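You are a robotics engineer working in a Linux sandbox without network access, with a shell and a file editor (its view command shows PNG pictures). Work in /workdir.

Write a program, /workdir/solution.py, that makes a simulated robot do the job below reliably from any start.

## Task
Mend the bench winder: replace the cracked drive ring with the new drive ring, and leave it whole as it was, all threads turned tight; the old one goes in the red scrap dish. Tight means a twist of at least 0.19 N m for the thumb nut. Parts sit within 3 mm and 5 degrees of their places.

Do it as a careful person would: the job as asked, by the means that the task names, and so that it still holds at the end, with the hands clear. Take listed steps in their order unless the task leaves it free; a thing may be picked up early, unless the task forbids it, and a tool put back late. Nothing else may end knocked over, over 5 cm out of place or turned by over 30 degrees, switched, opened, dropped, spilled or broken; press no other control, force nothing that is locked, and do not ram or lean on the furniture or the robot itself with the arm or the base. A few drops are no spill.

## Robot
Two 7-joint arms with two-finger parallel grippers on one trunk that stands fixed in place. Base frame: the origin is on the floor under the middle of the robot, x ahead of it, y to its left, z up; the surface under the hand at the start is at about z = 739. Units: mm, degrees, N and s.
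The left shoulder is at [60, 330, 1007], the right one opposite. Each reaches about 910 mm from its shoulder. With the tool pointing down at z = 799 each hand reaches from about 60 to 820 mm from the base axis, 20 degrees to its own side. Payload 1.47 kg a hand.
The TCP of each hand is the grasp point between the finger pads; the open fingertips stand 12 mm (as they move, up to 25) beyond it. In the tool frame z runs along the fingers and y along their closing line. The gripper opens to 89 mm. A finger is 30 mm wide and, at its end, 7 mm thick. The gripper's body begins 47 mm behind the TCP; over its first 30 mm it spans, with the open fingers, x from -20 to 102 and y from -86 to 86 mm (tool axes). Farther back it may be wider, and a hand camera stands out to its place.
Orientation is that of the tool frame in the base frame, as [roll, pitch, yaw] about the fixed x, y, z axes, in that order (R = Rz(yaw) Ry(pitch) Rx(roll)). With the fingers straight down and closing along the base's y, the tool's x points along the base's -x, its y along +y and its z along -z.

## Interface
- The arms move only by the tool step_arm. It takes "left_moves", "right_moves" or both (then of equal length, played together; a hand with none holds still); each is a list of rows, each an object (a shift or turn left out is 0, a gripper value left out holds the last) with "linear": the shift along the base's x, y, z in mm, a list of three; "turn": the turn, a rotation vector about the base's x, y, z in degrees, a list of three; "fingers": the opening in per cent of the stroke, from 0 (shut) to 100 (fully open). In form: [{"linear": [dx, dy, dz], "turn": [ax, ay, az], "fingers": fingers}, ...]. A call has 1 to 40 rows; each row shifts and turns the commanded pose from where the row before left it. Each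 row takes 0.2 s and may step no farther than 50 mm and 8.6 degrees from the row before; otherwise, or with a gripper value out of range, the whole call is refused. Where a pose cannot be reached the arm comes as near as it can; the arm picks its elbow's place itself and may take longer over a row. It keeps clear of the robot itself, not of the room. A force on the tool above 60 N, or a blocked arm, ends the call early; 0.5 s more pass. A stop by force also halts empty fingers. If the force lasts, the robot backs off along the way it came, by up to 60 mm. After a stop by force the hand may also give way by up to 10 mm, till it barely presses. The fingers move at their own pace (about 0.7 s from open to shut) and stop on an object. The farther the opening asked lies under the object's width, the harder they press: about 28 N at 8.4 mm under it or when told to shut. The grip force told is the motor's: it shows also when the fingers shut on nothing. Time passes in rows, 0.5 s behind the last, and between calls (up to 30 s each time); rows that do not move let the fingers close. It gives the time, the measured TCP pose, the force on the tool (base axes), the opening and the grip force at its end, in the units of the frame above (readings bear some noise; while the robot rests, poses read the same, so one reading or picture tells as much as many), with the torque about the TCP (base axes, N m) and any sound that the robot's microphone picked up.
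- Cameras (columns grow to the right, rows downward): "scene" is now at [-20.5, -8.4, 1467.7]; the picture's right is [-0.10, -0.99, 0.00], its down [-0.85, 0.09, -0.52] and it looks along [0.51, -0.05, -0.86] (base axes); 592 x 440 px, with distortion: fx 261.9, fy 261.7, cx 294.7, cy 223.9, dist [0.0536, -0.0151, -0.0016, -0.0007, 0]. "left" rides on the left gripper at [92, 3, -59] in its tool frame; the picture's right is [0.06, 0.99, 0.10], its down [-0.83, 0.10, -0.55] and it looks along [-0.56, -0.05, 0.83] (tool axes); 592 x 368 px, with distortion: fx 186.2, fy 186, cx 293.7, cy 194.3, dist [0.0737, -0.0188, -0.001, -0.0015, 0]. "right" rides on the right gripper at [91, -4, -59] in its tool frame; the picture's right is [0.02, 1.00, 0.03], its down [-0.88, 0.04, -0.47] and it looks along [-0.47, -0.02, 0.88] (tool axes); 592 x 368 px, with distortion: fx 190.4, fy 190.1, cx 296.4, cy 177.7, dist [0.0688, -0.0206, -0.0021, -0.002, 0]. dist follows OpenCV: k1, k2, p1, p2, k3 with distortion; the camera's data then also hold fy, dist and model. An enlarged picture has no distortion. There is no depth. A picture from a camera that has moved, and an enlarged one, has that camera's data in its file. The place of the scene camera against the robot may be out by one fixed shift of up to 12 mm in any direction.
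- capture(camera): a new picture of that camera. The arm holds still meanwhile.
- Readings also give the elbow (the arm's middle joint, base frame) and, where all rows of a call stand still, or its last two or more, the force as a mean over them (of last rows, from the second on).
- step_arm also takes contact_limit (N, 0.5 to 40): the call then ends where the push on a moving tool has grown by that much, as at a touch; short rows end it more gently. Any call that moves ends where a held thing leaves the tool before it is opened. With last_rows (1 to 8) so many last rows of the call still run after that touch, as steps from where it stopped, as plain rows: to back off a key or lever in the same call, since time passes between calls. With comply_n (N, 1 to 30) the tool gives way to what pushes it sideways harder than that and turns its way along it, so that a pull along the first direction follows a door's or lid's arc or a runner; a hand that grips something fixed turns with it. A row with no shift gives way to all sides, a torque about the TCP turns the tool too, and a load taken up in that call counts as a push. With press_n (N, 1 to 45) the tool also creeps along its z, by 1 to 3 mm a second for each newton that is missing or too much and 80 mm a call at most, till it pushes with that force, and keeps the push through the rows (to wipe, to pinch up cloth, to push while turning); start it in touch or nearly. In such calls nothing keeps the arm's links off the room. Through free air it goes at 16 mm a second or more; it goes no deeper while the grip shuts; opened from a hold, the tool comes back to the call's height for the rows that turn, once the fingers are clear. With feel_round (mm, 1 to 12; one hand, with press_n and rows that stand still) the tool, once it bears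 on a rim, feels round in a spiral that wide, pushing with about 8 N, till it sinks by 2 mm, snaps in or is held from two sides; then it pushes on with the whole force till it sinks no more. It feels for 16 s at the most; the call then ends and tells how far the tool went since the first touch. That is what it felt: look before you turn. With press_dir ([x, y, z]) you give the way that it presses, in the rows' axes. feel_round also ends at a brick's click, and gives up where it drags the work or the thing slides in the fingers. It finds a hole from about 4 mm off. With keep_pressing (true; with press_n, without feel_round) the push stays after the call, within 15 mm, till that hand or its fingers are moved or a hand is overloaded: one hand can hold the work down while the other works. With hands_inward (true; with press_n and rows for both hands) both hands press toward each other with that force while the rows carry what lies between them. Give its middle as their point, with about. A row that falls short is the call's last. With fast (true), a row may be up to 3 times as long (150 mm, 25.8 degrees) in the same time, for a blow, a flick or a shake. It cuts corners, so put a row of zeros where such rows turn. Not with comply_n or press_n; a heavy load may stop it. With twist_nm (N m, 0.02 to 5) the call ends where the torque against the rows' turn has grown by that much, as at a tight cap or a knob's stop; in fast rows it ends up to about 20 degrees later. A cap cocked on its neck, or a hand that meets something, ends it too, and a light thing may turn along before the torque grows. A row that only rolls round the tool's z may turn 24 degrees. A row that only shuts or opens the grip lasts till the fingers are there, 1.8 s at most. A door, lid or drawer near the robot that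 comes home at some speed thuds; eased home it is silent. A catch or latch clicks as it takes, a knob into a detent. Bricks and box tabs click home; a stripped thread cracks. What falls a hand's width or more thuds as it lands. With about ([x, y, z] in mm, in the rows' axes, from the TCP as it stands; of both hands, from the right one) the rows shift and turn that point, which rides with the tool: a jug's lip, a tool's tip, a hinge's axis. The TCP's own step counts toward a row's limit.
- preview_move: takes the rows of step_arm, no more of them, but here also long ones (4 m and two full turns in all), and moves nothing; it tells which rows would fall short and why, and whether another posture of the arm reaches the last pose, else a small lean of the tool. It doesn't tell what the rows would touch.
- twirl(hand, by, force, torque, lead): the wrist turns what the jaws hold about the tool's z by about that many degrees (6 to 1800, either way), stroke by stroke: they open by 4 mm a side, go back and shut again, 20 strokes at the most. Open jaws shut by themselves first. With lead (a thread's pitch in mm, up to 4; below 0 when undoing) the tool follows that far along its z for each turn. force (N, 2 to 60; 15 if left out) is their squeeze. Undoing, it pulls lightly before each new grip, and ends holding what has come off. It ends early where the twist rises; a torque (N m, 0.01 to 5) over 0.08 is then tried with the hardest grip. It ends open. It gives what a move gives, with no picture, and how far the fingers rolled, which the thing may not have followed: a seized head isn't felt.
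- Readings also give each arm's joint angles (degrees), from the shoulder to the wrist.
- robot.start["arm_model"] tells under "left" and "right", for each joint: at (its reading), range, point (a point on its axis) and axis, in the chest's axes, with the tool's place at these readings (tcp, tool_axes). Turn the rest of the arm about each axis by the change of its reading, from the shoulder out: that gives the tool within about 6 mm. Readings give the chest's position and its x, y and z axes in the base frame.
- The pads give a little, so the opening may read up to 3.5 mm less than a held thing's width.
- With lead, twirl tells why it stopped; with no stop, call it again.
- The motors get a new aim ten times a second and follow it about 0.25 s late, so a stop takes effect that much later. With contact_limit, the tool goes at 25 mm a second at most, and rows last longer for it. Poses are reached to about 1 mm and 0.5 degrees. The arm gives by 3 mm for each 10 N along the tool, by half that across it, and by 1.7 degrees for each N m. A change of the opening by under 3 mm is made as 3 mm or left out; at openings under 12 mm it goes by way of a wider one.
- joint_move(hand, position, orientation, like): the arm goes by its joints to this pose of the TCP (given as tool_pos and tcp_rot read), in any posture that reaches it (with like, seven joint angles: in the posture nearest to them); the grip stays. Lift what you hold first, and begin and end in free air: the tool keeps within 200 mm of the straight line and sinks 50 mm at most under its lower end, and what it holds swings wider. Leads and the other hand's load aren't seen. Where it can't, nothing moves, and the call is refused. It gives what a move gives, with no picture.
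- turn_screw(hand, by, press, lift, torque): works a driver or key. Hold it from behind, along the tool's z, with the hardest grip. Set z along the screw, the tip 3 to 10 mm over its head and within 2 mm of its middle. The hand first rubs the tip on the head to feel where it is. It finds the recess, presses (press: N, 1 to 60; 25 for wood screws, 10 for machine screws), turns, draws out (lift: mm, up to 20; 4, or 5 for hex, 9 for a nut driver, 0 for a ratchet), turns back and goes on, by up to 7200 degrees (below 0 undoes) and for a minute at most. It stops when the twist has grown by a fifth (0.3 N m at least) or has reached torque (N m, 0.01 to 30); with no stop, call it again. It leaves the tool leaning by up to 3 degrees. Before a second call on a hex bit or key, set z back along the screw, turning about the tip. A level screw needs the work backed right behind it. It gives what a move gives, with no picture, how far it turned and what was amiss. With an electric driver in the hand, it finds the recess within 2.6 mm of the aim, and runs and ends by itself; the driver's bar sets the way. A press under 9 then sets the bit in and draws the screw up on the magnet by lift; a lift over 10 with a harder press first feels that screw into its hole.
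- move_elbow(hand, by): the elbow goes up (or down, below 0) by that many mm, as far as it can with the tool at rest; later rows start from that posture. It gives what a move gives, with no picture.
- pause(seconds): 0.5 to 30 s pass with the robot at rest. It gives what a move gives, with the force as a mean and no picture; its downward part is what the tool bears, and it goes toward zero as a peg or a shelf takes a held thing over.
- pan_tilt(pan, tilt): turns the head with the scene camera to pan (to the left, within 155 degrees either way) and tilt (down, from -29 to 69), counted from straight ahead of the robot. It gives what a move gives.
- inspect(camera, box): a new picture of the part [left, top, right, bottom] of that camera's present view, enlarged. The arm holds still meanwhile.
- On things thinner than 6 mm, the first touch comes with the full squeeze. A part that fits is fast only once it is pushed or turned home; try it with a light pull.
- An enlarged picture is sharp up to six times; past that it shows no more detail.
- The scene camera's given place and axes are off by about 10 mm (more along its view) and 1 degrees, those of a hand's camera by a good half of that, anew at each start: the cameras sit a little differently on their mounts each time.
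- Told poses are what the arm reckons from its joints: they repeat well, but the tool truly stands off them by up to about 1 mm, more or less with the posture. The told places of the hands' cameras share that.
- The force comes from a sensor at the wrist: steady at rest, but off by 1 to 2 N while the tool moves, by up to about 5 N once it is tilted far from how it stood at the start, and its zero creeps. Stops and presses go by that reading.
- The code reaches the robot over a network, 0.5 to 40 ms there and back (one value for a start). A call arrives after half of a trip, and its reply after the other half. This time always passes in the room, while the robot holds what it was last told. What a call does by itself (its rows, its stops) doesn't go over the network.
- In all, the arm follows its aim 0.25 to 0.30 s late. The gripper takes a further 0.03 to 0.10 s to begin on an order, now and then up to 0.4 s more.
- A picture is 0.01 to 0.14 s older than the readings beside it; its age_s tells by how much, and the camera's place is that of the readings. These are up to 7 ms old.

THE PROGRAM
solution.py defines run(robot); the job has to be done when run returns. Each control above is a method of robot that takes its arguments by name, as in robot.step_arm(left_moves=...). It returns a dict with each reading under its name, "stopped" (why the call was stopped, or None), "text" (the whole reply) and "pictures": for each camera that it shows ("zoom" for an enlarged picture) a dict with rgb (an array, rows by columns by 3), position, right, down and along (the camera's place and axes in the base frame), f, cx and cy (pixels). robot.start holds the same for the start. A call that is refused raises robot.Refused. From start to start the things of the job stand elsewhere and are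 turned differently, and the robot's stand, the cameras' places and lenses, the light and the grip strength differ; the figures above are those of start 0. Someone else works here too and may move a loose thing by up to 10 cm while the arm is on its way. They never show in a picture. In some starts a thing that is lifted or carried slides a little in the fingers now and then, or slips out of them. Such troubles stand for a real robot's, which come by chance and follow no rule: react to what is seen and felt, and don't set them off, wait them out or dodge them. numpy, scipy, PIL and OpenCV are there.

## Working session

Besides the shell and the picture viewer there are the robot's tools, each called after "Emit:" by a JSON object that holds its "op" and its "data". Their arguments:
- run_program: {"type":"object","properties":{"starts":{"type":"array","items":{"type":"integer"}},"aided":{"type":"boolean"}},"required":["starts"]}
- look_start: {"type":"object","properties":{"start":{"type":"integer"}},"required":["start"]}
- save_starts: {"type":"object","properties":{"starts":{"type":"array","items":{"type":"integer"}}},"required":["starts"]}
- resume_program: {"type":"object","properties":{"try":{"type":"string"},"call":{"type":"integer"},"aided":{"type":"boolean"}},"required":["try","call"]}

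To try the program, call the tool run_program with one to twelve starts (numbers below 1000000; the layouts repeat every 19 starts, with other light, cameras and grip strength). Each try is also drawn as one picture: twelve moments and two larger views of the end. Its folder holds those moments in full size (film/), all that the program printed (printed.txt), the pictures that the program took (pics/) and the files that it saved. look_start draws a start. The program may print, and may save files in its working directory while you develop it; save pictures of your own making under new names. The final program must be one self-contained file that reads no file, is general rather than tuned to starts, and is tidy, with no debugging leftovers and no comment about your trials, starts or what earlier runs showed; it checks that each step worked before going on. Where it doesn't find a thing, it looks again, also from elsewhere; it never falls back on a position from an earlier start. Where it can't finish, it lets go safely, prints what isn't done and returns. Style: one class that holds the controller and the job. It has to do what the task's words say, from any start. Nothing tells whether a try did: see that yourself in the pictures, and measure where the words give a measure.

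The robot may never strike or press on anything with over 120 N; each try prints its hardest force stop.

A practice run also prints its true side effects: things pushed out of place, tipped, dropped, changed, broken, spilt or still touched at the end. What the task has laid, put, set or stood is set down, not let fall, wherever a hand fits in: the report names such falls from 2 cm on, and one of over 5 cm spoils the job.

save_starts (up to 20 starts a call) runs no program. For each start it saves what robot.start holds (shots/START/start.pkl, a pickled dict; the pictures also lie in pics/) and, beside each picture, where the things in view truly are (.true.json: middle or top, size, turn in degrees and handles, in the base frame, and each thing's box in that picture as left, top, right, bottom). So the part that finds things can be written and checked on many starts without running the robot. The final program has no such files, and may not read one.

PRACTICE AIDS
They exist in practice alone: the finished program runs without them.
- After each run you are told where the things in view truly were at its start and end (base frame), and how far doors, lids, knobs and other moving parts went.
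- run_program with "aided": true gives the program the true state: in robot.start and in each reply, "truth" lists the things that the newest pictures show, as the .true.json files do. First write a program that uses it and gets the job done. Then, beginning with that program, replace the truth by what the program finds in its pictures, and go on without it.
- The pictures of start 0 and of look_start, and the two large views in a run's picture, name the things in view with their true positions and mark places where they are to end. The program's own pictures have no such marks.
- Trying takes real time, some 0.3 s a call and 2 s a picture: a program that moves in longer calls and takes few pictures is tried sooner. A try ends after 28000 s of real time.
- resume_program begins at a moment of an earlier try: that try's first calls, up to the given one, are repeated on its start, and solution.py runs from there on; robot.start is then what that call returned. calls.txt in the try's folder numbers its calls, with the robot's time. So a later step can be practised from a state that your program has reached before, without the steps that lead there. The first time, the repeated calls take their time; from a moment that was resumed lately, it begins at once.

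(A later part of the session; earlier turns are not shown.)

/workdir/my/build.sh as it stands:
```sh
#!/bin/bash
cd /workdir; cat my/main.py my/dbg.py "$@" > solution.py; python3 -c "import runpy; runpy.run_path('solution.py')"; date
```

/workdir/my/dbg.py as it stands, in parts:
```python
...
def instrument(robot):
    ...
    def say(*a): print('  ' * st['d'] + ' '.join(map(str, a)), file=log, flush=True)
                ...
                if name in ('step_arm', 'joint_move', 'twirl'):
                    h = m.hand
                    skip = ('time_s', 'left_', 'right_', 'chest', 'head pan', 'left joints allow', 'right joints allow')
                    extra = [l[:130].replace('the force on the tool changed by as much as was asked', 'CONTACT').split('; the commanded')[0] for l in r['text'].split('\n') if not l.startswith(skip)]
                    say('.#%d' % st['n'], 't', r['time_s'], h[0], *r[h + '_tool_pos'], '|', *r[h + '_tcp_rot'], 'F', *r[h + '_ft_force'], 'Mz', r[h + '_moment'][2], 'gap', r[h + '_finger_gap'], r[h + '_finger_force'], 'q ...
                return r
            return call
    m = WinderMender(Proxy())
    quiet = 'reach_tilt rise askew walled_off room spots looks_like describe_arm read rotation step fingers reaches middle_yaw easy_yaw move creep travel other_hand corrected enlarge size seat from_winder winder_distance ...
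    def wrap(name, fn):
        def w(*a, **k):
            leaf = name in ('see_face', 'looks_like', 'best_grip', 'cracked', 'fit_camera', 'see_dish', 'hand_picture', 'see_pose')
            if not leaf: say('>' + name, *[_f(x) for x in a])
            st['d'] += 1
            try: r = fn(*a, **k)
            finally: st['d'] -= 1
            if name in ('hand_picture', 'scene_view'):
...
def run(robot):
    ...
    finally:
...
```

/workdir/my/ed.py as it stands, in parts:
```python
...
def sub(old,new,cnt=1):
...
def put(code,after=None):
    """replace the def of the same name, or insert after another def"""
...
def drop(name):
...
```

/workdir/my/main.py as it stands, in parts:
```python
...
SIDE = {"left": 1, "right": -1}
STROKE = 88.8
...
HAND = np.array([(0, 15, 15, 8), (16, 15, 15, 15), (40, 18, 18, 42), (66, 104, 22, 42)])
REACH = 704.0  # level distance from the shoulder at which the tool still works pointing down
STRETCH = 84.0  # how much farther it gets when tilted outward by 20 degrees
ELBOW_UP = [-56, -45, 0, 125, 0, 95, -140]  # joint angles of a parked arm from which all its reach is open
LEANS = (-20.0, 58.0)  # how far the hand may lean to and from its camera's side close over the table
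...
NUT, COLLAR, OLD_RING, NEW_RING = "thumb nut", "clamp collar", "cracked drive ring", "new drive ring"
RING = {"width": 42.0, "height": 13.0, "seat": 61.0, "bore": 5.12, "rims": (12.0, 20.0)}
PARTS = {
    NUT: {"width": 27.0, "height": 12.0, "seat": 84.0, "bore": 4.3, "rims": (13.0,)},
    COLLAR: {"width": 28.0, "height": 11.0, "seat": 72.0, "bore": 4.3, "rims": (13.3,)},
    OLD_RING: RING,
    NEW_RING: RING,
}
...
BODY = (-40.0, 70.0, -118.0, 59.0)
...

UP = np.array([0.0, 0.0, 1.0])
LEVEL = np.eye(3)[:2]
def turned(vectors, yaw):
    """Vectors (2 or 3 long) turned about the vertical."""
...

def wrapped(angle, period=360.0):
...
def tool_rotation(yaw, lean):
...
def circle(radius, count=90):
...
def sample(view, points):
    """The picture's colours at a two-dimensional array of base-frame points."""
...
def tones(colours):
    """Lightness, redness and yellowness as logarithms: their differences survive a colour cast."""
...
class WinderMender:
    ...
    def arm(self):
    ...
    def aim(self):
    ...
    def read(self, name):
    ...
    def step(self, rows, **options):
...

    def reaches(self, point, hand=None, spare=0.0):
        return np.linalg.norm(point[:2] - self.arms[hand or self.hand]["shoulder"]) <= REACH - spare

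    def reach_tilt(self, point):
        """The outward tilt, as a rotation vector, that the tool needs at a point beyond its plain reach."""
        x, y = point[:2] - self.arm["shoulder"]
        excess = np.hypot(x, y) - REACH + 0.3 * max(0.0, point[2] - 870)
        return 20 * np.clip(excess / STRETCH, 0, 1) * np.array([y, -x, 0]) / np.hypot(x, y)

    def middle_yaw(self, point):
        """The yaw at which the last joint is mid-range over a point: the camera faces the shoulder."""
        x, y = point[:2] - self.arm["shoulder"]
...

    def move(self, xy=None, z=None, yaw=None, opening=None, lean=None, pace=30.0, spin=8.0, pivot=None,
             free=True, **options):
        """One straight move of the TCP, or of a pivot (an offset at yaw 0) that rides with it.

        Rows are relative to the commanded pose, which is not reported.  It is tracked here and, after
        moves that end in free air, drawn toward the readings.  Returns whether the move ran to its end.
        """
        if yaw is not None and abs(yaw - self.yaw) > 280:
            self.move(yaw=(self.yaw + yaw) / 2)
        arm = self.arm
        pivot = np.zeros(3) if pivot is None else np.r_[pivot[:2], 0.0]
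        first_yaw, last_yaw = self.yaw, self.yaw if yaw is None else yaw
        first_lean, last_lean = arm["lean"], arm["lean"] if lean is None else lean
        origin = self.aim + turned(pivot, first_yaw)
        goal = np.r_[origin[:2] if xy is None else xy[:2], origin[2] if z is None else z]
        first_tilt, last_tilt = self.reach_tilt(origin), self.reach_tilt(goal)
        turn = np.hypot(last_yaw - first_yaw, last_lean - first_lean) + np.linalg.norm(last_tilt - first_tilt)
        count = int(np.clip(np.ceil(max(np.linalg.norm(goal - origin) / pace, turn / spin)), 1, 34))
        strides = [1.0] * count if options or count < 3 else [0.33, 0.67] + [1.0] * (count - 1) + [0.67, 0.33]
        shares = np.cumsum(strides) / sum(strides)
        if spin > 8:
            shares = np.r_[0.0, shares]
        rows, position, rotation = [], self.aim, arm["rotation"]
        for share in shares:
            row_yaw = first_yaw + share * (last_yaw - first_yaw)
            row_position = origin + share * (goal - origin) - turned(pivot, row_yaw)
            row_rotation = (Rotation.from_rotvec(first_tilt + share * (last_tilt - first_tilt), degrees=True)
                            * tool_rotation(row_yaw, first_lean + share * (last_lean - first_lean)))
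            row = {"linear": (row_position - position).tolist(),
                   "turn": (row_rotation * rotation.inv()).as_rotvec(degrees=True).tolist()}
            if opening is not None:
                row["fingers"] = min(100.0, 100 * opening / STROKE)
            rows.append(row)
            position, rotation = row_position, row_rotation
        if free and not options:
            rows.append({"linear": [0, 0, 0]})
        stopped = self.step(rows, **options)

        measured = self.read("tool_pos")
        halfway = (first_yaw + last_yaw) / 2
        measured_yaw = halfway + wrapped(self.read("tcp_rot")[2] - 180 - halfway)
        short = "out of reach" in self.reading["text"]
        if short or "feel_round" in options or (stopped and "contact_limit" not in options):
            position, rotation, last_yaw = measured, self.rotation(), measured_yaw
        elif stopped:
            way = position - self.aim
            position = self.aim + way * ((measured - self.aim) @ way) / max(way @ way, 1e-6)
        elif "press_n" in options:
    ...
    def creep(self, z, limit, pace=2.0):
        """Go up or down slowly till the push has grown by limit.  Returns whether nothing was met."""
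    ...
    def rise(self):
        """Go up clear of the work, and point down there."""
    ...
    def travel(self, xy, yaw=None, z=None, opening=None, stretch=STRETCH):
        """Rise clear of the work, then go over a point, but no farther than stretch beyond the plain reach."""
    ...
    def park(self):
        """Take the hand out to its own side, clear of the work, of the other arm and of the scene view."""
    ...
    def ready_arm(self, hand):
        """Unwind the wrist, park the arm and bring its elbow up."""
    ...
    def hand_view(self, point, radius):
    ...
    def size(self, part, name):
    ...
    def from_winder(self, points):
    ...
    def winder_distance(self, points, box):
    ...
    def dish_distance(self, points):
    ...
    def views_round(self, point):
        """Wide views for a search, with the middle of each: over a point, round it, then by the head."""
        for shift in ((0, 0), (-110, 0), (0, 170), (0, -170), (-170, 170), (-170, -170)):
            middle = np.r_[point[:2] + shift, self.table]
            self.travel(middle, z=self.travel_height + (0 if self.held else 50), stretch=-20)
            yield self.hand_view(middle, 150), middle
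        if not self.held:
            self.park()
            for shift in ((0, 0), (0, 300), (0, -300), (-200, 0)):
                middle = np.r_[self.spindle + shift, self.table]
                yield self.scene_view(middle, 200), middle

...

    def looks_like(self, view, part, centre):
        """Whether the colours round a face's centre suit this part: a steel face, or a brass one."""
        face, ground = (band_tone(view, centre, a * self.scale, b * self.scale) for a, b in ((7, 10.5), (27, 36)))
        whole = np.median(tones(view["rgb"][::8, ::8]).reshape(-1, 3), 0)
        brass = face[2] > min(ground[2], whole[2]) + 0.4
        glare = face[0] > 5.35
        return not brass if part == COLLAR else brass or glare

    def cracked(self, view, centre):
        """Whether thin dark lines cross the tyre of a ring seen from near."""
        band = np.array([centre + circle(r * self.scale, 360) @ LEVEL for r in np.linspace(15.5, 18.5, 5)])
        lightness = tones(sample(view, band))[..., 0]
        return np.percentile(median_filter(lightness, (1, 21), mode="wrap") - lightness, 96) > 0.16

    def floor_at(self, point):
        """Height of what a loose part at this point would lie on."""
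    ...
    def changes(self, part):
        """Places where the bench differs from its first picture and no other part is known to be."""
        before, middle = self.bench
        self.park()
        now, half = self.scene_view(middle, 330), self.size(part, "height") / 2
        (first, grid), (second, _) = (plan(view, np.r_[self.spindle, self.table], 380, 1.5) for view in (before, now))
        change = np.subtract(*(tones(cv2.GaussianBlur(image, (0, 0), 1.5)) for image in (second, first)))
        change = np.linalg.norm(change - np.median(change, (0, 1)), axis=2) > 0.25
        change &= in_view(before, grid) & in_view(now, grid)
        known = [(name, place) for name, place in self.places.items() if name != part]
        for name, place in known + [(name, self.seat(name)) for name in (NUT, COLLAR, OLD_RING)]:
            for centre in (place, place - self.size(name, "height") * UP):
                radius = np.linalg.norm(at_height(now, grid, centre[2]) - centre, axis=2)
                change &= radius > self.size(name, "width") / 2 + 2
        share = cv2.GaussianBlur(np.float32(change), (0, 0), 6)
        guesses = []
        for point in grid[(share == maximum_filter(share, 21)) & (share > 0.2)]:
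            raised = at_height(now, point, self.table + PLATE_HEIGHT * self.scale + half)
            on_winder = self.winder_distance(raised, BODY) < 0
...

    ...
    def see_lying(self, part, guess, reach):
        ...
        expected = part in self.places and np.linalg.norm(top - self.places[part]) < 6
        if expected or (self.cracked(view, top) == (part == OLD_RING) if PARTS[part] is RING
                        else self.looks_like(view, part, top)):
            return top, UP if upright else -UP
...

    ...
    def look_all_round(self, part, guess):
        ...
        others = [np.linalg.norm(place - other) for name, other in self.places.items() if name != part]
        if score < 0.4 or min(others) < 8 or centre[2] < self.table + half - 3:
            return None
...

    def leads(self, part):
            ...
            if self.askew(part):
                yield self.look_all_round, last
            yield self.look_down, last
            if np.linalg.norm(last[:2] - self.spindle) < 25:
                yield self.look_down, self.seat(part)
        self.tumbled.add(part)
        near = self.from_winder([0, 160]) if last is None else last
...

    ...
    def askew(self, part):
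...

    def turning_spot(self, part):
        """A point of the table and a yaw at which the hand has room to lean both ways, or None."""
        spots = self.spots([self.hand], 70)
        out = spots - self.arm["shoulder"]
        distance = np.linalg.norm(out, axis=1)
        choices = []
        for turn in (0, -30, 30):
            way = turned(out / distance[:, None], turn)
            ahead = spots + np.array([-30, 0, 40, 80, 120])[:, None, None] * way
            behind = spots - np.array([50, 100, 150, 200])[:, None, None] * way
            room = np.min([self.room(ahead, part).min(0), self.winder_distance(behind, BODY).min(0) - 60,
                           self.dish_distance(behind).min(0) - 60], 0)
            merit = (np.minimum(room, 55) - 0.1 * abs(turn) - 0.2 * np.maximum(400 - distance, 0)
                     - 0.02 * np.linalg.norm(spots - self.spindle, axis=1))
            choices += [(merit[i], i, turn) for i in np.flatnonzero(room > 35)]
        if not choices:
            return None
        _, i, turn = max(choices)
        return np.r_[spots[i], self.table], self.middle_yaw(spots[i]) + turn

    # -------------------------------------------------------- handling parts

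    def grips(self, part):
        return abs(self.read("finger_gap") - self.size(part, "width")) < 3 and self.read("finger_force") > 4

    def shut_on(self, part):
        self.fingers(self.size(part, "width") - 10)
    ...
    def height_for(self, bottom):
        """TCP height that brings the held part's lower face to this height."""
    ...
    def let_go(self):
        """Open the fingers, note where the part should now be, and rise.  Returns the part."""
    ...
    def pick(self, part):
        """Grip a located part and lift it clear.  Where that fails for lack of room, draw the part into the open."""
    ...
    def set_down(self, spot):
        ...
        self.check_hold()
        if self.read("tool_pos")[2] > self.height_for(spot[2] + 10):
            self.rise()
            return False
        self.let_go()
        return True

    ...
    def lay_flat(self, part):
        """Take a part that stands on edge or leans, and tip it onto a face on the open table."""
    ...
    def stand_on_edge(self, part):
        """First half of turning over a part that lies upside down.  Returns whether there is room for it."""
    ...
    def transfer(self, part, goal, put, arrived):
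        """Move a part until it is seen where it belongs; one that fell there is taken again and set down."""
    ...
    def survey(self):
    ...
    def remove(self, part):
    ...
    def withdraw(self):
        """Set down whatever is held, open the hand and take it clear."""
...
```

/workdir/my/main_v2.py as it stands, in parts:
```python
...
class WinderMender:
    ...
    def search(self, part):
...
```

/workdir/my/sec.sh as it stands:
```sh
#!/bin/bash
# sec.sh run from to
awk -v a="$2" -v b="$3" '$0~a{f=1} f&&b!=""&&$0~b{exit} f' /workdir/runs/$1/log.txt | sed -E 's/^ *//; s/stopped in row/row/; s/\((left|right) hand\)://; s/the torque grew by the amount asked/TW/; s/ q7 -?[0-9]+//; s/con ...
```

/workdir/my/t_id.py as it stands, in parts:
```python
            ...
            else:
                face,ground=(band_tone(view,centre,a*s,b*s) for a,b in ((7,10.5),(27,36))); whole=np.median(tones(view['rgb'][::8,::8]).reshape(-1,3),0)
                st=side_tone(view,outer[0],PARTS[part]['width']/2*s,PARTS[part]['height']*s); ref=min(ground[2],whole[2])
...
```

```bash
cd /workdir && cat > my/e3.py <<'E'
from ed import *
put('''
    def plan_rows(self, xy, z, yaw, lean, pace, spin, pivot, eased):
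        """Rows from the commanded pose to a new one, and the position and rotation at which they end."""
        first_yaw, first_lean, position, rotation = (self.arm[key] for key in ("yaw", "lean", "aim", "rotation"))
        pivot = np.zeros(3) if pivot is None else np.r_[pivot[:2], 0.0]
        origin = position + turned(pivot, first_yaw)
        goal = np.r_[origin[:2] if xy is None else xy[:2], origin[2] if z is None else z]
        first_tilt = (rotation * tool_rotation(first_yaw, first_lean).inv()).as_rotvec(degrees=True)
        tilting = self.reach_tilt(goal) - first_tilt
        rolling = spin > 8 and np.linalg.norm(tilting) < 5
        turn = np.hypot(yaw - first_yaw, lean - first_lean) + np.linalg.norm(tilting)
        count = max(np.linalg.norm(goal - origin) / pace, turn / (spin if rolling else min(spin, 8)))
        count = int(np.clip(np.ceil(count), 1, 36))
        strides = [0.33, 0.67] + [1.0] * (count - 1) + [0.67, 0.33] if eased and count > 2 else [1.0] * count
        rows = []
        for share in np.cumsum([0.0] * rolling + strides) / sum(strides):
            row_yaw = first_yaw + share * (yaw - first_yaw)
            row_position = origin + share * (goal - origin) - turned(pivot, row_yaw)
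            row_rotation = (Rotation.from_rotvec(first_tilt + (1 if rolling else share) * tilting, degrees=True)
                            * tool_rotation(row_yaw, first_lean + share * (lean - first_lean)))
            rows.append({"linear": (row_position - position).tolist(),
                         "turn": (row_rotation * rotation.inv()).as_rotvec(degrees=True).tolist()})
            position, rotation = row_position, row_rotation
        return rows, position, rotation
'''.replace("[0.0] * rolling + strides","[0.0] + strides if rolling else strides"),after='easy_yaw')
put('''
    def move(self, xy=None, z=None, yaw=None, opening=None, lean=None, pace=30.0, spin=8.0, pivot=None,
             free=True, **options):
        """One straight move of the TCP, or of a pivot (an offset at yaw 0) that rides with it.

        Rows are relative to the commanded pose, which is not reported.  It is tracked here and, after
        moves that end in free air, drawn toward the readings.  Returns whether the move ran to its end.
        """
        yaw, lean = self.yaw if yaw is None else yaw, self.arm["lean"] if lean is None else lean
        if abs(yaw - self.yaw) > 280:
            self.move(yaw=(self.yaw + yaw) / 2)
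        rows, position, rotation = self.plan_rows(xy, z, yaw, lean, pace, spin, pivot, not options)
        if opening is not None:
            rows[0]["fingers"] = min(100.0, 100 * opening / STROKE)
        if free and not options:
            rows.append({"linear": [0, 0, 0]})
        stopped = self.step(rows, **options)

        measured, (_, pitch, heading) = self.read("tool_pos"), self.read("tcp_rot")
        short = "out of reach" in self.reading["text"]
        if short or "feel_round" in options or (stopped and "contact_limit" not in options):
            position, rotation, halfway = measured, self.rotation(), (self.yaw + yaw) / 2
            yaw = halfway + wrapped(heading - 180 - halfway)
            lean = lean if lean == self.arm["lean"] else -pitch
        elif stopped:
            way = position - self.aim
            position = self.aim + way * ((measured - self.aim) @ way) / max(way @ way, 1e-6)
        elif "press_n" in options:
            position = np.r_[position[:2], measured[2]]
        elif free:
            position = position + 0.3 * (measured - position)
            rotation = Rotation.from_rotvec(0.3 * (self.rotation() * rotation.inv()).as_rotvec()) * rotation
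        self.arm.update(aim=position, rotation=rotation, yaw=yaw, lean=lean)
        if self.held and not self.grips(self.held):
            self.fallen.add(self.held)
            self.tumbled.add(self.held)
            self.normals[self.held] = UP
            raise InterruptedError(f"the {self.let_go()} slipped out of the fingers")
        return not stopped and not short
''')
put('''
    def turning_spot(self, part):
        """A point of the table and a yaw at which the hand has room to lean both ways, or None."""
        spots = self.spots([self.hand], 70)
        out = spots - self.arm["shoulder"]
        choices = []
        for turn in (0, -30, 30, -60, 60, -90, 90):
            way = turned(out / np.linalg.norm(out, axis=1, keepdims=True), turn)
            ahead = spots + np.array([-30, 0, 40, 80, 120])[:, None, None] * way
            behind = spots - np.array([50, 100, 150, 200])[:, None, None] * way
            room = np.min([self.room(ahead, part).min(0), self.winder_distance(behind, BODY).min(0) - 60,
                           self.dish_distance(behind).min(0) - 60], 0)
            cramped = np.maximum(200 - np.linalg.norm(behind[-1] - self.arm["shoulder"], axis=1), 0)
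            merit = (np.where(room > 35, np.minimum(room, 55), -np.inf) - 0.1 * abs(turn) - 0.4 * cramped
                     - 0.02 * np.linalg.norm(spots - self.spindle, axis=1))
            if room.max(initial=0) > 35:
                spot = np.r_[spots[merit.argmax()], self.table]
                choices.append((merit.max(), spot, self.middle_yaw(spot) + turn))
        for _, spot, yaw in sorted(choices, key=lambda choice: -choice[0]):
            rows = [{"linear": (spot + 70 * UP - self.aim).tolist(), "turn": [0, 0, float(yaw - self.yaw)]}]
            rows += [{"turn": turned([0, lean, 0], yaw).tolist()} for lean in np.diff([0, *LEANS])]
            rows += [{"linear": [0, 0, -45]}]
            if "would fall short" not in self.robot.preview_move(**{self.hand + "_moves": rows})["text"]:
                return spot, yaw
        return None
''')
put('''
    def looks_like(self, view, part, centre):
        """Whether a level face suits this part: it is in no other part's place, and of steel or brass as it should."""
        if any(np.linalg.norm(centre - place) < 10 for name, place in self.places.items() if name != part):
            return False
        face, ground = (median_tone(view, centre + self.scale * radii[:, None, None] * circle(1.0) @ LEVEL)
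                        for radii in (np.linspace(7, 10.5, 5), np.linspace(27, 36, 5)))
        yellow = min(ground[2], np.median(tones(view["rgb"][::8, ::8])[..., 2])) + 0.42
        if PARTS[part] is RING:
            return face[2] > yellow or face[0] > GLARE
        rim = circle(self.size(part, "width") / 2) @ LEVEL
        near = rim[np.argsort(rim @ (centre - view["position"]))[:25]]
        side = median_tone(view, centre + near - np.array([0.3, 0.5, 0.7])[:, None, None] * self.size(part, "height") * UP)
        return (max(face[2], side[2]) > yellow) == (part == NUT)
''')
put('''
def median_tone(view, points):
    return np.median(tones(sample(view, points)).reshape(-1, 3), 0)
''',after='band_tone')
drop('band_tone')
sub('''UP = np.array([0.0, 0.0, 1.0])''','''GLARE = 5.35  # lightness from which a face shows no colour of its own
UP = np.array([0.0, 0.0, 1.0])''')
sub('''        if expected or (self.cracked(view, top) == (part == OLD_RING) if PARTS[part] is RING
                        else self.looks_like(view, part, top)):''','''        if expected or (self.looks_like(view, part, top)
                        and (PARTS[part] is not RING or self.cracked(view, top) == (part == OLD_RING))):''')
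sub('''change &= radius > self.size(name, "width") / 2 + 2''','''change &= radius > self.size(name, "width") / 2 + 2 + 0.045 * np.linalg.norm(place[:2] - self.spindle)''')
sub('''centre[2] < self.table + half - 3:''','''centre[2] < self.floor_at(centre) + half - 3:''')
sub('''        for shift in ((0, 0), (-110, 0), (0, 170), (0, -170), (-170, 170), (-170, -170)):
            middle = np.r_[point[:2] + shift, self.table]
            self.travel(middle, z=self.travel_height + (0 if self.held else 50), stretch=-20)
            yield self.hand_view(middle, 150), middle
''','''        stands = [(point[:2] + shift, None)
                  for shift in ((0, 0), (-110, 0), (0, 170), (0, -170), (-170, 170), (-170, -170))]
        stands.insert(3, (self.spindle + [30, 0], self.middle_yaw(self.spindle)))
        for xy, yaw in stands:
            self.travel(xy, yaw, self.travel_height + (0 if self.held else 50), stretch=0)
            middle = np.r_[xy, self.table]
            yield self.hand_view(middle, 150), middle
''')
sub("over a point, round it, then by the head","over and round a point, from behind, by the head")
sub('''                yield self.look_all_round, last

    def locate''','''                yield self.look_all_round, last
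        for y in (45, 0, -45):
            yield self.look_all_round, np.r_[self.from_winder([BODY[1] + 20, y]), self.table + 15]

    def locate''')
sub('''STRETCH = 84.0  # how much farther it gets when tilted outward by 20 degrees''','''STRETCH = 105.0  # how much farther it gets when tilted outward by 25 degrees''')
sub("return 20 * np.clip(excess","return 25 * np.clip(excess")
E
cd my && python3 e3.py && cat > expG.py <<'E'

def script(m):
    m.survey()
    def true(tag, p):
        t = m.st['T'][p]; print(tag, round(m.reading['time_s']), p[:7], m.places[p].round(1), m.normals[p].round(2), 'TRUE', t['centre'], t['tilt'])
    def good(part): return lambda top: m.winder_distance(top, BODY) > 0 and m.normals[part][2] > 0.995 and part not in m.fallen and m.reaches(top)
    m.remove(NUT)
    if m.spindle[0] > 650:
        for part, d in ((NEW_RING, 740), (NEW_RING, 780), (NUT, 800)):
            m.locate(part); m.pick(part)
            spot = m.arm['shoulder'] + turned([d, 0], -2)
            m.travel(spot, m.middle_yaw(spot)); m.creep(m.table + 10, 3.0, 4.0); m.let_go()
            m.locate(part); true('far', part)
            m.transfer(part, lambda: m.spindle, m.put_on_table, good(part)); true('back', part)
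    m.remove(COLLAR); m.remove(OLD_RING)
    for part in (OLD_RING, NUT):
        m.tumbled.add(part)
        for _ in range(3):
            m.locate(part)
            if m.askew(part): true('edge', part); m.lay_flat(part); break
            if not m.stand_on_edge(part): print('no spot'); break
        m.locate(part); true('flipped', part)
        if part == OLD_RING: print('cracked', m.cracked(m.hand_view(m.places[part], 42), m.places[part]))
        m.transfer(part, lambda: m.spindle, m.put_on_table, good(part)); true('back', part)
    m.withdraw()
E
./build.sh my/expG.py
```

```text
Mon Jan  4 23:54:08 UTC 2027
```

Emit:
{"op": "run_program", "data": {"starts": [15,9,7], "aided": true}}

```text
start 15: the program crashed; ended at 384 s after 219 calls; force stops 0; side effects: none; picture: runs/022_start15/film.png
truly, at the start (base frame, mm): new drive ring middle [720.0, 201.0, 741.0], turned -160.0 degrees; clamp collar middle [695.0, 53.0, 796.0], turned -87.0 degrees; thumb nut middle [695.0, 53.0, 807.0], turned -87.0 degrees; cracked drive ring middle [695.0, 53.0, 785.0], turned -87.0 degrees; red scrap dish top [669.0, -214.0, 739.0], turned -92.0 degrees; scrap dish middle [669.0, -214.0, 749.0], turned -92.0 degrees; bust section middle [614.0, -372.0, 754.0], turned -93.0 degrees
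truly, at the end (base frame, mm): new drive ring middle [590.0, 80.0, 741.0], turned 137.0 degrees; clamp collar middle [695.0, 53.0, 796.0], turned -87.0 degrees; thumb nut middle [869.0, 301.0, 740.0], turned 70.0 degrees; cracked drive ring middle [695.0, 53.0, 785.0], turned -87.0 degrees; red scrap dish top [669.0, -214.0, 739.0], turned -92.0 degrees; leaflet middle [926.0, -32.0, 874.0], turned -88.0 degrees; ceiling light switch middle [1082.0, 492.0, 1148.0], turned to 25.0 degrees (shut -25.0, open 25.0)
truly, parts that move: ceiling light switch turns from -25 (shut) to 25 (open) degrees: 25 at the start, 25 to 25 on the way, 25 at the end
far 260 new dri [804.2 304.4 746.3] [0. 0. 1.] TRUE [804.0, 305.0, 741.0] 0
back 288 new dri [582.2  75.3 746.3] [0. 0. 1.] TRUE [582.0, 75.0, 741.0] 0
far 321 new dri [847.4 302.  746.3] [0. 0. 1.] TRUE [847.0, 302.0, 741.0] 0
back 349 new dri [590.2  80.1 746.3] [0. 0. 1.] TRUE [590.0, 80.0, 741.0] 0
far 382 thumb n [868.6 300.4 745.4] [0. 0. 1.] TRUE [869.0, 301.0, 740.0] 0
Traceback (most recent call last):
  File "solution.py", line 1509, in run
    try: script(m)
         ~~~~~~^^^
  File "solution.py", line 1532, in script
    m.transfer(part, lambda: m.spindle, m.put_on_table, good(part)); true('back', part)
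    ~~~~~~~~~~^^^^^^^^^^^^^^^^^^^^^^^^^^^^^^^^^^^^^^^^^^^^^^^^^^^^^
  File "solution.py", line 1485, in w
    try: r = fn(*a, **k)
             ~~^^^^^^^^^
  File "solution.py", line 1294, in transfer
    elif self.fetch(part, goal()):
         ~~~~~~~~~~^^^^^^^^^^^^^^
  File "solution.py", line 1485, in w
    try: r = fn(*a, **k)
             ~~^^^^^^^^^
  File "solution.py", line 1268, in fetch
    raise RuntimeError(f"the {part} is out of reach")
RuntimeError: the thumb nut is out of reach

start 9: the program ran to its end; ended at 683 s after 374 calls; force stops 0; side effects: none; picture: runs/022_start9/film.png
truly, at the start (base frame, mm): new drive ring middle [364.0, 333.0, 754.0], turned -141.0 degrees; clamp collar middle [353.0, 90.0, 816.0], turned -89.0 degrees; thumb nut middle [353.0, 90.0, 828.0], turned -89.0 degrees; cracked drive ring middle [353.0, 90.0, 804.0], turned -89.0 degrees; red scrap dish top [320.0, -169.0, 751.0], turned -89.0 degrees; leaflet middle [610.0, 80.0, 873.0], turned -79.0 degrees; scrap dish middle [320.0, -169.0, 760.0], turned -89.0 degrees; waist section middle [479.0, -311.0, 770.0], turned -139.0 degrees; bust section middle [354.0, -343.0, 765.0], turned -121.0 degrees
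truly, at the end (base frame, mm): new drive ring middle [364.0, 333.0, 754.0], turned -141.0 degrees; clamp collar middle [252.0, 130.0, 753.0], turned -89.0 degrees; thumb nut middle [281.0, 291.0, 753.0], turned 74.0 degrees; cracked drive ring middle [253.0, 60.0, 754.0], turned -89.0 degrees; red scrap dish top [320.0, -169.0, 751.0], turned -89.0 degrees; hip section middle [342.0, -525.0, 768.0], turned -104.0 degrees; shoulder section middle [418.0, -442.0, 775.0], turned -99.0 degrees; cast iron foot middle [479.0, -596.0, 763.0], turned -105.0 degrees; bust section middle [354.0, -343.0, 765.0], turned -121.0 degrees
flipped 395 cracked [252.9  60.  760.4] [0. 0. 1.] TRUE [253.0, 60.0, 754.0] 0
cracked True
back 396 cracked [252.8  60.  760.4] [0. 0. 1.] TRUE [253.0, 60.0, 754.0] 0
flipped 491 thumb n [282.3 283.7 768.1] [-0.09 -1.    0.01] TRUE [282.0, 283.0, 761.0] 90
back 679 thumb n [281.1 291.6 759.3] [0. 0. 1.] TRUE [281.0, 291.0, 753.0] 0

start 7: the program crashed; ended at 315 s after 189 calls; force stops 0; side effects: none; picture: runs/022_start7/film.png
truly, at the start (base frame, mm): new drive ring middle [471.0, 340.0, 750.0], turned 128.0 degrees; clamp collar middle [380.0, 88.0, 811.0], turned -92.0 degrees; thumb nut middle [380.0, 88.0, 823.0], turned -92.0 degrees; cracked drive ring middle [380.0, 88.0, 799.0], turned -92.0 degrees; red scrap dish top [333.0, -138.0, 748.0], turned -89.0 degrees; leaflet middle [594.0, -22.0, 869.0], turned -94.0 degrees; scrap dish middle [333.0, -138.0, 759.0], turned -89.0 degrees; waist section middle [436.0, -325.0, 766.0], turned -96.0 degrees; bust section middle [327.0, -313.0, 763.0], turned -96.0 degrees
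truly, at the end (base frame, mm): new drive ring middle [471.0, 340.0, 750.0], turned 128.0 degrees; clamp collar middle [290.0, 158.0, 749.0], turned -92.0 degrees; thumb nut middle [339.0, 204.0, 750.0], turned 76.0 degrees; cracked drive ring middle [280.0, 88.0, 750.0], turned -94.0 degrees; red scrap dish top [333.0, -138.0, 748.0], turned -89.0 degrees; scrap dish middle [333.0, -138.0, 759.0], turned -89.0 degrees; leaflet middle [594.0, -22.0, 869.0], turned -94.0 degrees; hip section middle [278.0, -429.0, 765.0], turned -78.0 degrees; shoulder section middle [428.0, -500.0, 773.0], turned -88.0 degrees; cast iron foot middle [449.0, -678.0, 761.0], turned -116.0 degrees; bust section middle [327.0, -313.0, 763.0], turned -96.0 degrees; waist section middle [436.0, -325.0, 766.0], turned -96.0 degrees
Traceback (most recent call last):
  File "solution.py", line 1509, in run
    try: script(m)
         ~~~~~~^^^
  File "solution.py", line 1539, in script
    if not m.stand_on_edge(part): print('no spot'); break
           ~~~~~~~~~~~~~~~^^^^^^
  File "solution.py", line 1485, in w
    try: r = fn(*a, **k)
             ~~^^^^^^^^^
  File "solution.py", line 1211, in stand_on_edge
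    if self.pick(part) and not self.set_down(spot):
       ~~~~~~~~~^^^^^^
  File "solution.py", line 1485, in w
    try: r = fn(*a, **k)
             ~~^^^^^^^^^
  File "solution.py", line 1137, in pick
    self.move(z=self.travel_height, pace=15)
    ~~~~~~~~~^^^^^^^^^^^^^^^^^^^^^^^^^^^^^^^
  File "solution.py", line 447, in move
    raise InterruptedError(f"the {self.let_go()} slipped out of the fingers")
InterruptedError: the cracked drive ring slipped out of the fingers
```

```bash
cd /workdir && my/sec.sh 022_start9 ">stand_on_edge" "" 250 | sed -E -f my/f.sed | grep -v "best_grip\|^pic\|<see_face\|plan_rows\|^>see_lying\|look_down" | head -34; echo ...;  my/sec.sh 022_start9 ">stand_on_edge thumb" "" 250 | grep "out of reach\|<turning\|^>stand\|^>lay\|<see_lying\|<look_all\|<pick" | sed -E -f my/f.sed | cut -c1-200
```

```text
>stand_on_edge cracked drive ring
>turning_spot cracked drive ring
<turning_spot ([252.6 304.73 746.76],232.6) 
>pick cracked drive ring
>plan_grip cracked drive ring
<plan_grip (0.000,0,19.5,56.0) 
>straddle cracked drive ring 0.000 0 56.0
.#169 l 252.7 59.3 884.0 | 179.9 F -0.1 -0.3 -0.1 gap 57.1 0.0
.#170 l 252.7 58.9 798.1 | 179.9 F -0.3 -0.4 0.1 gap 57.1 0.0 cl=5.0
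<see_lying ([252.76 59.41 760.39],[0. 0. 1.]) TRUE [252.0, 60.0] top 760.8 tilt 0
.#172 l 252.4 59.5 771.5 | 179.9 F -0.2 -0.3 0.2 gap 57.1 0.1 cl=5.0
<straddle True 
.#173 l 252.7 59.5 771.7 | 179.9 F 0.3 -0.1 0.4 gap 43.5 25.0
.#174 l 252.5 59.5 883.4 | 179.9 F -0.1 -0.3 -0.8 gap 43.5 25.0
<pick True 
>set_down [252.6 304.73 746.76]
>check_hold
<check_hold True TRUE [252.0, 60.0] top 872.1 tilt 0 hold [ 0.1 -0.12 -11.31] top [252.6 59.38 872.09]
.#176 l 252.5 304.7 883.5 | -164.1 F -0.4 -0.6 -0.7 gap 43.5 24.9
.#177 l 252.5 305.0 815.0 | -164.0 F -0.3 -0.5 -0.6 gap 43.5 25.0
.#178 l 252.7 304.6 814.1 | -164.0 F -0.1 -0.6 -0.6 gap 43.5 25.4 cl=4.0 left hand out of reach, approached as far as the arm can: row 1 (row 1: the arm would meet the robot's body; short by 4.0 mm and 0
>check_hold
<check_hold True TRUE [253.0, 305.0] top 802.8 tilt 0 hold [ -0.04 0.26 -11.31] top [252.59 304.84 802.79]
.#180 l 252.6 304.5 884.2 | -164.0 F -0.3 -0.6 -0.8 gap 43.5 25.1
<set_down False 
>put_on_table
>free_spot cracked drive ring (left)
.#181 l 252.7 59.0 884.6 | -179.7 F -0.2 -0.5 -0.7 gap 43.5 25.3
<free_spot [252.6 59.73 746.76] 
>set_down [252.6 59.73 746.76]
>check_hold
<check_hold True TRUE [252.0, 59.0] top 873.1 tilt 0 hold [ -0.2 -0.13 -11.31] top [252.5 58.87 873.29]
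.#184 l 252.5 60.3 884.3 | -179.7 F -0.2 -0.4 -0.7 gap 43.5 25.1
.#185 l 252.8 59.7 815.4 | 179.8 F -0.2 -0.2 -0.6 gap 43.5 24.9
...
>stand_on_edge thumb nut
<turning_spot ([282.6 309.73 746.76],84.8) 
<see_lying None TRUE [399.0, 238.0] top 759.6 tilt 0
<pick False 
<see_lying None TRUE [399.0, 238.0] top 759.6 tilt 0
<see_lying None TRUE [399.0, 238.0] top 759.6 tilt 0
<see_lying ([399.79 238.26 759.34],[0. 0. 1.]) TRUE [399.0, 238.0] top 759.6 tilt 0
>stand_on_edge thumb nut
<turning_spot ([282.6 309.73 746.76],84.8) 
<see_lying ([399.79 238.52 759.34],[0. 0. 1.]) TRUE [399.0, 238.0] top 759.6 tilt 0
<pick True 
<see_lying ([283.46 309. 759.34],[0. 0. 1.]) TRUE [283.0, 309.0] top 759.6 tilt 0
>stand_on_edge thumb nut
<turning_spot ([282.6 309.73 746.76],84.8) 
<look_all_round ([282.31 283.7 768.1 ],[-0.09 -1. 0.01]) TRUE [282.0, 283.0] top 767.6 tilt 90
<look_all_round ([282.04 283.73 767.92],[-0.1 -1. 0.01]) TRUE [282.0, 283.0] top 767.6 tilt 90
>lay_flat thumb nut
<turning_spot ([282.6 309.73 746.76],84.8) 
<pick True 
<see_lying ([282.14 292.2 759.34],[-0. -0. -1.]) TRUE [282.0, 292.0] top 759.6 tilt 180
>stand_on_edge thumb nut
<turning_spot ([282.6 309.73 746.76],84.8) 
<see_lying ([281.99 291.99 759.34],[-0. -0. -1.]) TRUE [282.0, 292.0] top 759.6 tilt 180
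<pick True 
<see_lying ([283.18 309.71 759.34],[-0. -0. -1.]) TRUE [283.0, 310.0] top 759.6 tilt 180
>stand_on_edge thumb nut
<turning_spot ([282.6 309.73 746.76],84.8) 
<look_all_round ([281. 283.09 767.63],[-0.09 -1. -0.01]) TRUE [281.0, 284.0] top 767.0 tilt 90
>lay_flat thumb nut
<turning_spot ([282.6 309.73 746.76],84.8) 
<pick True 
<see_lying ([281.06 291.57 759.34],[0. 0. 1.]) TRUE [281.0, 291.0] top 759.6 tilt 0
```

```bash
cd /workdir && cat > my/expR.py <<'E'

def script(m):
    import re
    for h in SIDE: m.ready_arm(h)
    for h in SIDE:
        m.hand = h; sh = m.arm['shoulder']
        for y in (420, 330, 250, 150, 0, -150) if h == 'left' else (330, 0):
            out = []
            m.move([360, y * SIDE[h]], 880, m.middle_yaw(np.array([360, y * SIDE[h]])) - 100 * SIDE[h])
            for z in (755, 870):
                for tilt in (0, -10, -20):
                    p0 = np.r_[330, y * SIDE[h], z]; way = np.r_[230, p0[1]] - sh; way /= np.linalg.norm(way)
                    rows = [{'linear': (p0 - m.aim).tolist(), 'turn': (tilt * np.cross(np.r_[way, 0], UP)).tolist()}] + [{'linear': [-5, 0, 0]}] * 36
                    r = m.robot.preview_move(**{h + '_moves': rows})
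                    k = re.search(r'short: row (\d+)[^(]*\(row \d+: ([^;]*)', r['text'])
                    out.append(k and (330 - 5 * (int(k.group(1)) - 1), k.group(2)[-12:]))
            print(h, y, out)
        m.park()
E
sed -i "s/quiet = 'reach_tilt/quiet = 'plan_rows reach_tilt/" my/dbg.py; my/build.sh my/expR.py
```

```text
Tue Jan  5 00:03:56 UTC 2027
```

Emit:
{"op": "run_program", "data": {"starts": [15], "aided": true}}

```text
start 15: the program ran to its end; ended at 43 s after 62 calls; force stops 0; side effects: none; picture: runs/023_start15/film.png
truly, at the start (base frame, mm): new drive ring middle [720.0, 201.0, 741.0], turned -160.0 degrees; clamp collar middle [695.0, 53.0, 796.0], turned -87.0 degrees; thumb nut middle [695.0, 53.0, 807.0], turned -87.0 degrees; cracked drive ring middle [695.0, 53.0, 785.0], turned -87.0 degrees; red scrap dish top [669.0, -214.0, 739.0], turned -92.0 degrees; scrap dish middle [669.0, -214.0, 749.0], turned -92.0 degrees; bust section middle [614.0, -372.0, 754.0], turned -93.0 degrees
truly, at the end (base frame, mm): new drive ring middle [720.0, 201.0, 741.0], turned -160.0 degrees; clamp collar middle [695.0, 53.0, 796.0], turned -87.0 degrees; thumb nut middle [695.0, 53.0, 807.0], turned -87.0 degrees; cracked drive ring middle [695.0, 53.0, 785.0], turned -87.0 degrees; red scrap dish top [669.0, -214.0, 739.0], turned -92.0 degrees
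left 420 [(210, "robot's body"), (165, "robot's body"), None, None, None, None]
left 330 [(235, "robot's body"), (200, "robot's body"), (195, "robot's body"), (210, "robot's body"), (195, "robot's body"), (180, "robot's body")]
left 250 [(225, "robot's body"), (180, "robot's body"), (165, "robot's body"), (185, "robot's body"), (165, "robot's body"), (155, "robot's body")]
left 150 [(215, "robot's body"), None, None, None, None, None]
left 0 [(195, "robot's body"), (150, "robot's body"), (150, "robot's body"), None, None, None]
left -150 [(190, "robot's body"), (155, 'he other arm'), (175, 'he other arm'), None, (150, 'he other arm'), (165, 'he other arm')]
right 330 [(235, "robot's body"), (200, "robot's body"), (200, "robot's body"), (210, "robot's body"), (195, "robot's body"), (180, "robot's body")]
right 0 [(195, "robot's body"), (150, "robot's body"), (150, "robot's body"), None, None, None]
```

```bash
cd /workdir && cat > my/e4.py <<'E'
from ed import *
sub('''REACH = 704.0  # level distance from the shoulder at which the tool still works pointing down
STRETCH = 105.0  # how much farther it gets when tilted outward by 25 degrees''','''NEAREST, REACH = 215.0, 704.0  # level distances from the shoulder between which the tool works pointing down
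STRETCH = 105.0  # how far past these it gets when tilted by 25 degrees''')
put('''
    def reaches(self, point, hand=None, spare=0.0):
        distance = np.linalg.norm(point[:2] - self.arms[hand or self.hand]["shoulder"])
        return NEAREST + spare <= distance <= REACH - spare
''')
put('''
    def reach_tilt(self, point):
        """The tilt, as a rotation vector, that the tool needs at a point outside its plain reach."""
        x, y = point[:2] - self.arm["shoulder"]
        distance = np.hypot(x, y)
        excess = distance - np.clip(distance, NEAREST, REACH - 0.3 * max(0.0, point[2] - 870))
        return 25 * np.clip(excess / STRETCH, -0.6, 1) * np.array([y, -x, 0]) / distance
''')
sub('''        if self.read("tool_pos")[2] > self.height_for(spot[2] + 10):
            self.rise()
''','''        if self.read("tool_pos")[2] > self.height_for(spot[2] + 10):
            self.clutter = np.vstack([self.clutter, spot[:2]])
            self.rise()
''')
sub("spots = self.spots([self.hand], 70)","spots = self.spots([self.hand], 40)")
E
cd my && python3 e4.py && cat > expS.py <<'E'

def script(m):
    rng = np.random.default_rng(int(abs(m.aim[0]) * 100) + SEED)
    step, count = m.step, {}
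    def local(p): return (turned(np.array(p[:2]) - m.spindle, -m.heading) / m.scale).round().astype(int).tolist()
    def slipping(rows, **o):
        moving = sum(np.linalg.norm(r.get('linear', 0)) > 0.4 for r in rows)
        if m.held and moving > 1 and count.get(m.held, 0) < MOST and 'press_n' not in o and rng.random() < RATE * min(moving, 15):
            count[m.held] = count.get(m.held, 0) + 1
            k = rng.integers(moving); rows = [dict(r) for r in rows[:k + 2]]
            rows[k]['fingers'] = (m.size(m.held, 'width') + 3.5) / .888
            step(rows, **o); m.robot.capture(camera=m.hand); t = m.st['new'].get(m.held)
            line = '%ds %s %s->%s' % (m.reading['time_s'], m.held[:3], local(m.read('tool_pos')), t and (*local(t['centre']), round(t['centre'][2] - m.table), t['tilt']))
            m.say('DROPPED', line); drops.append(line.replace(', ', ','))
            return 'slip'
        return step(rows, **o)
    m.step = slipping; drops = []
    import builtins
    globals()['print'] = lambda s: s.startswith('Looking') or builtins.print(s)
    m.run()
    builtins.print('; '.join(drops)); builtins.print('tilts', [m.st['T'][p]['tilt'] for p in PARTS])
SEED, MOST, RATE = 0, 2, 0.02
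E
./build.sh my/expS.py
```

```text
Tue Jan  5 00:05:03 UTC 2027
```

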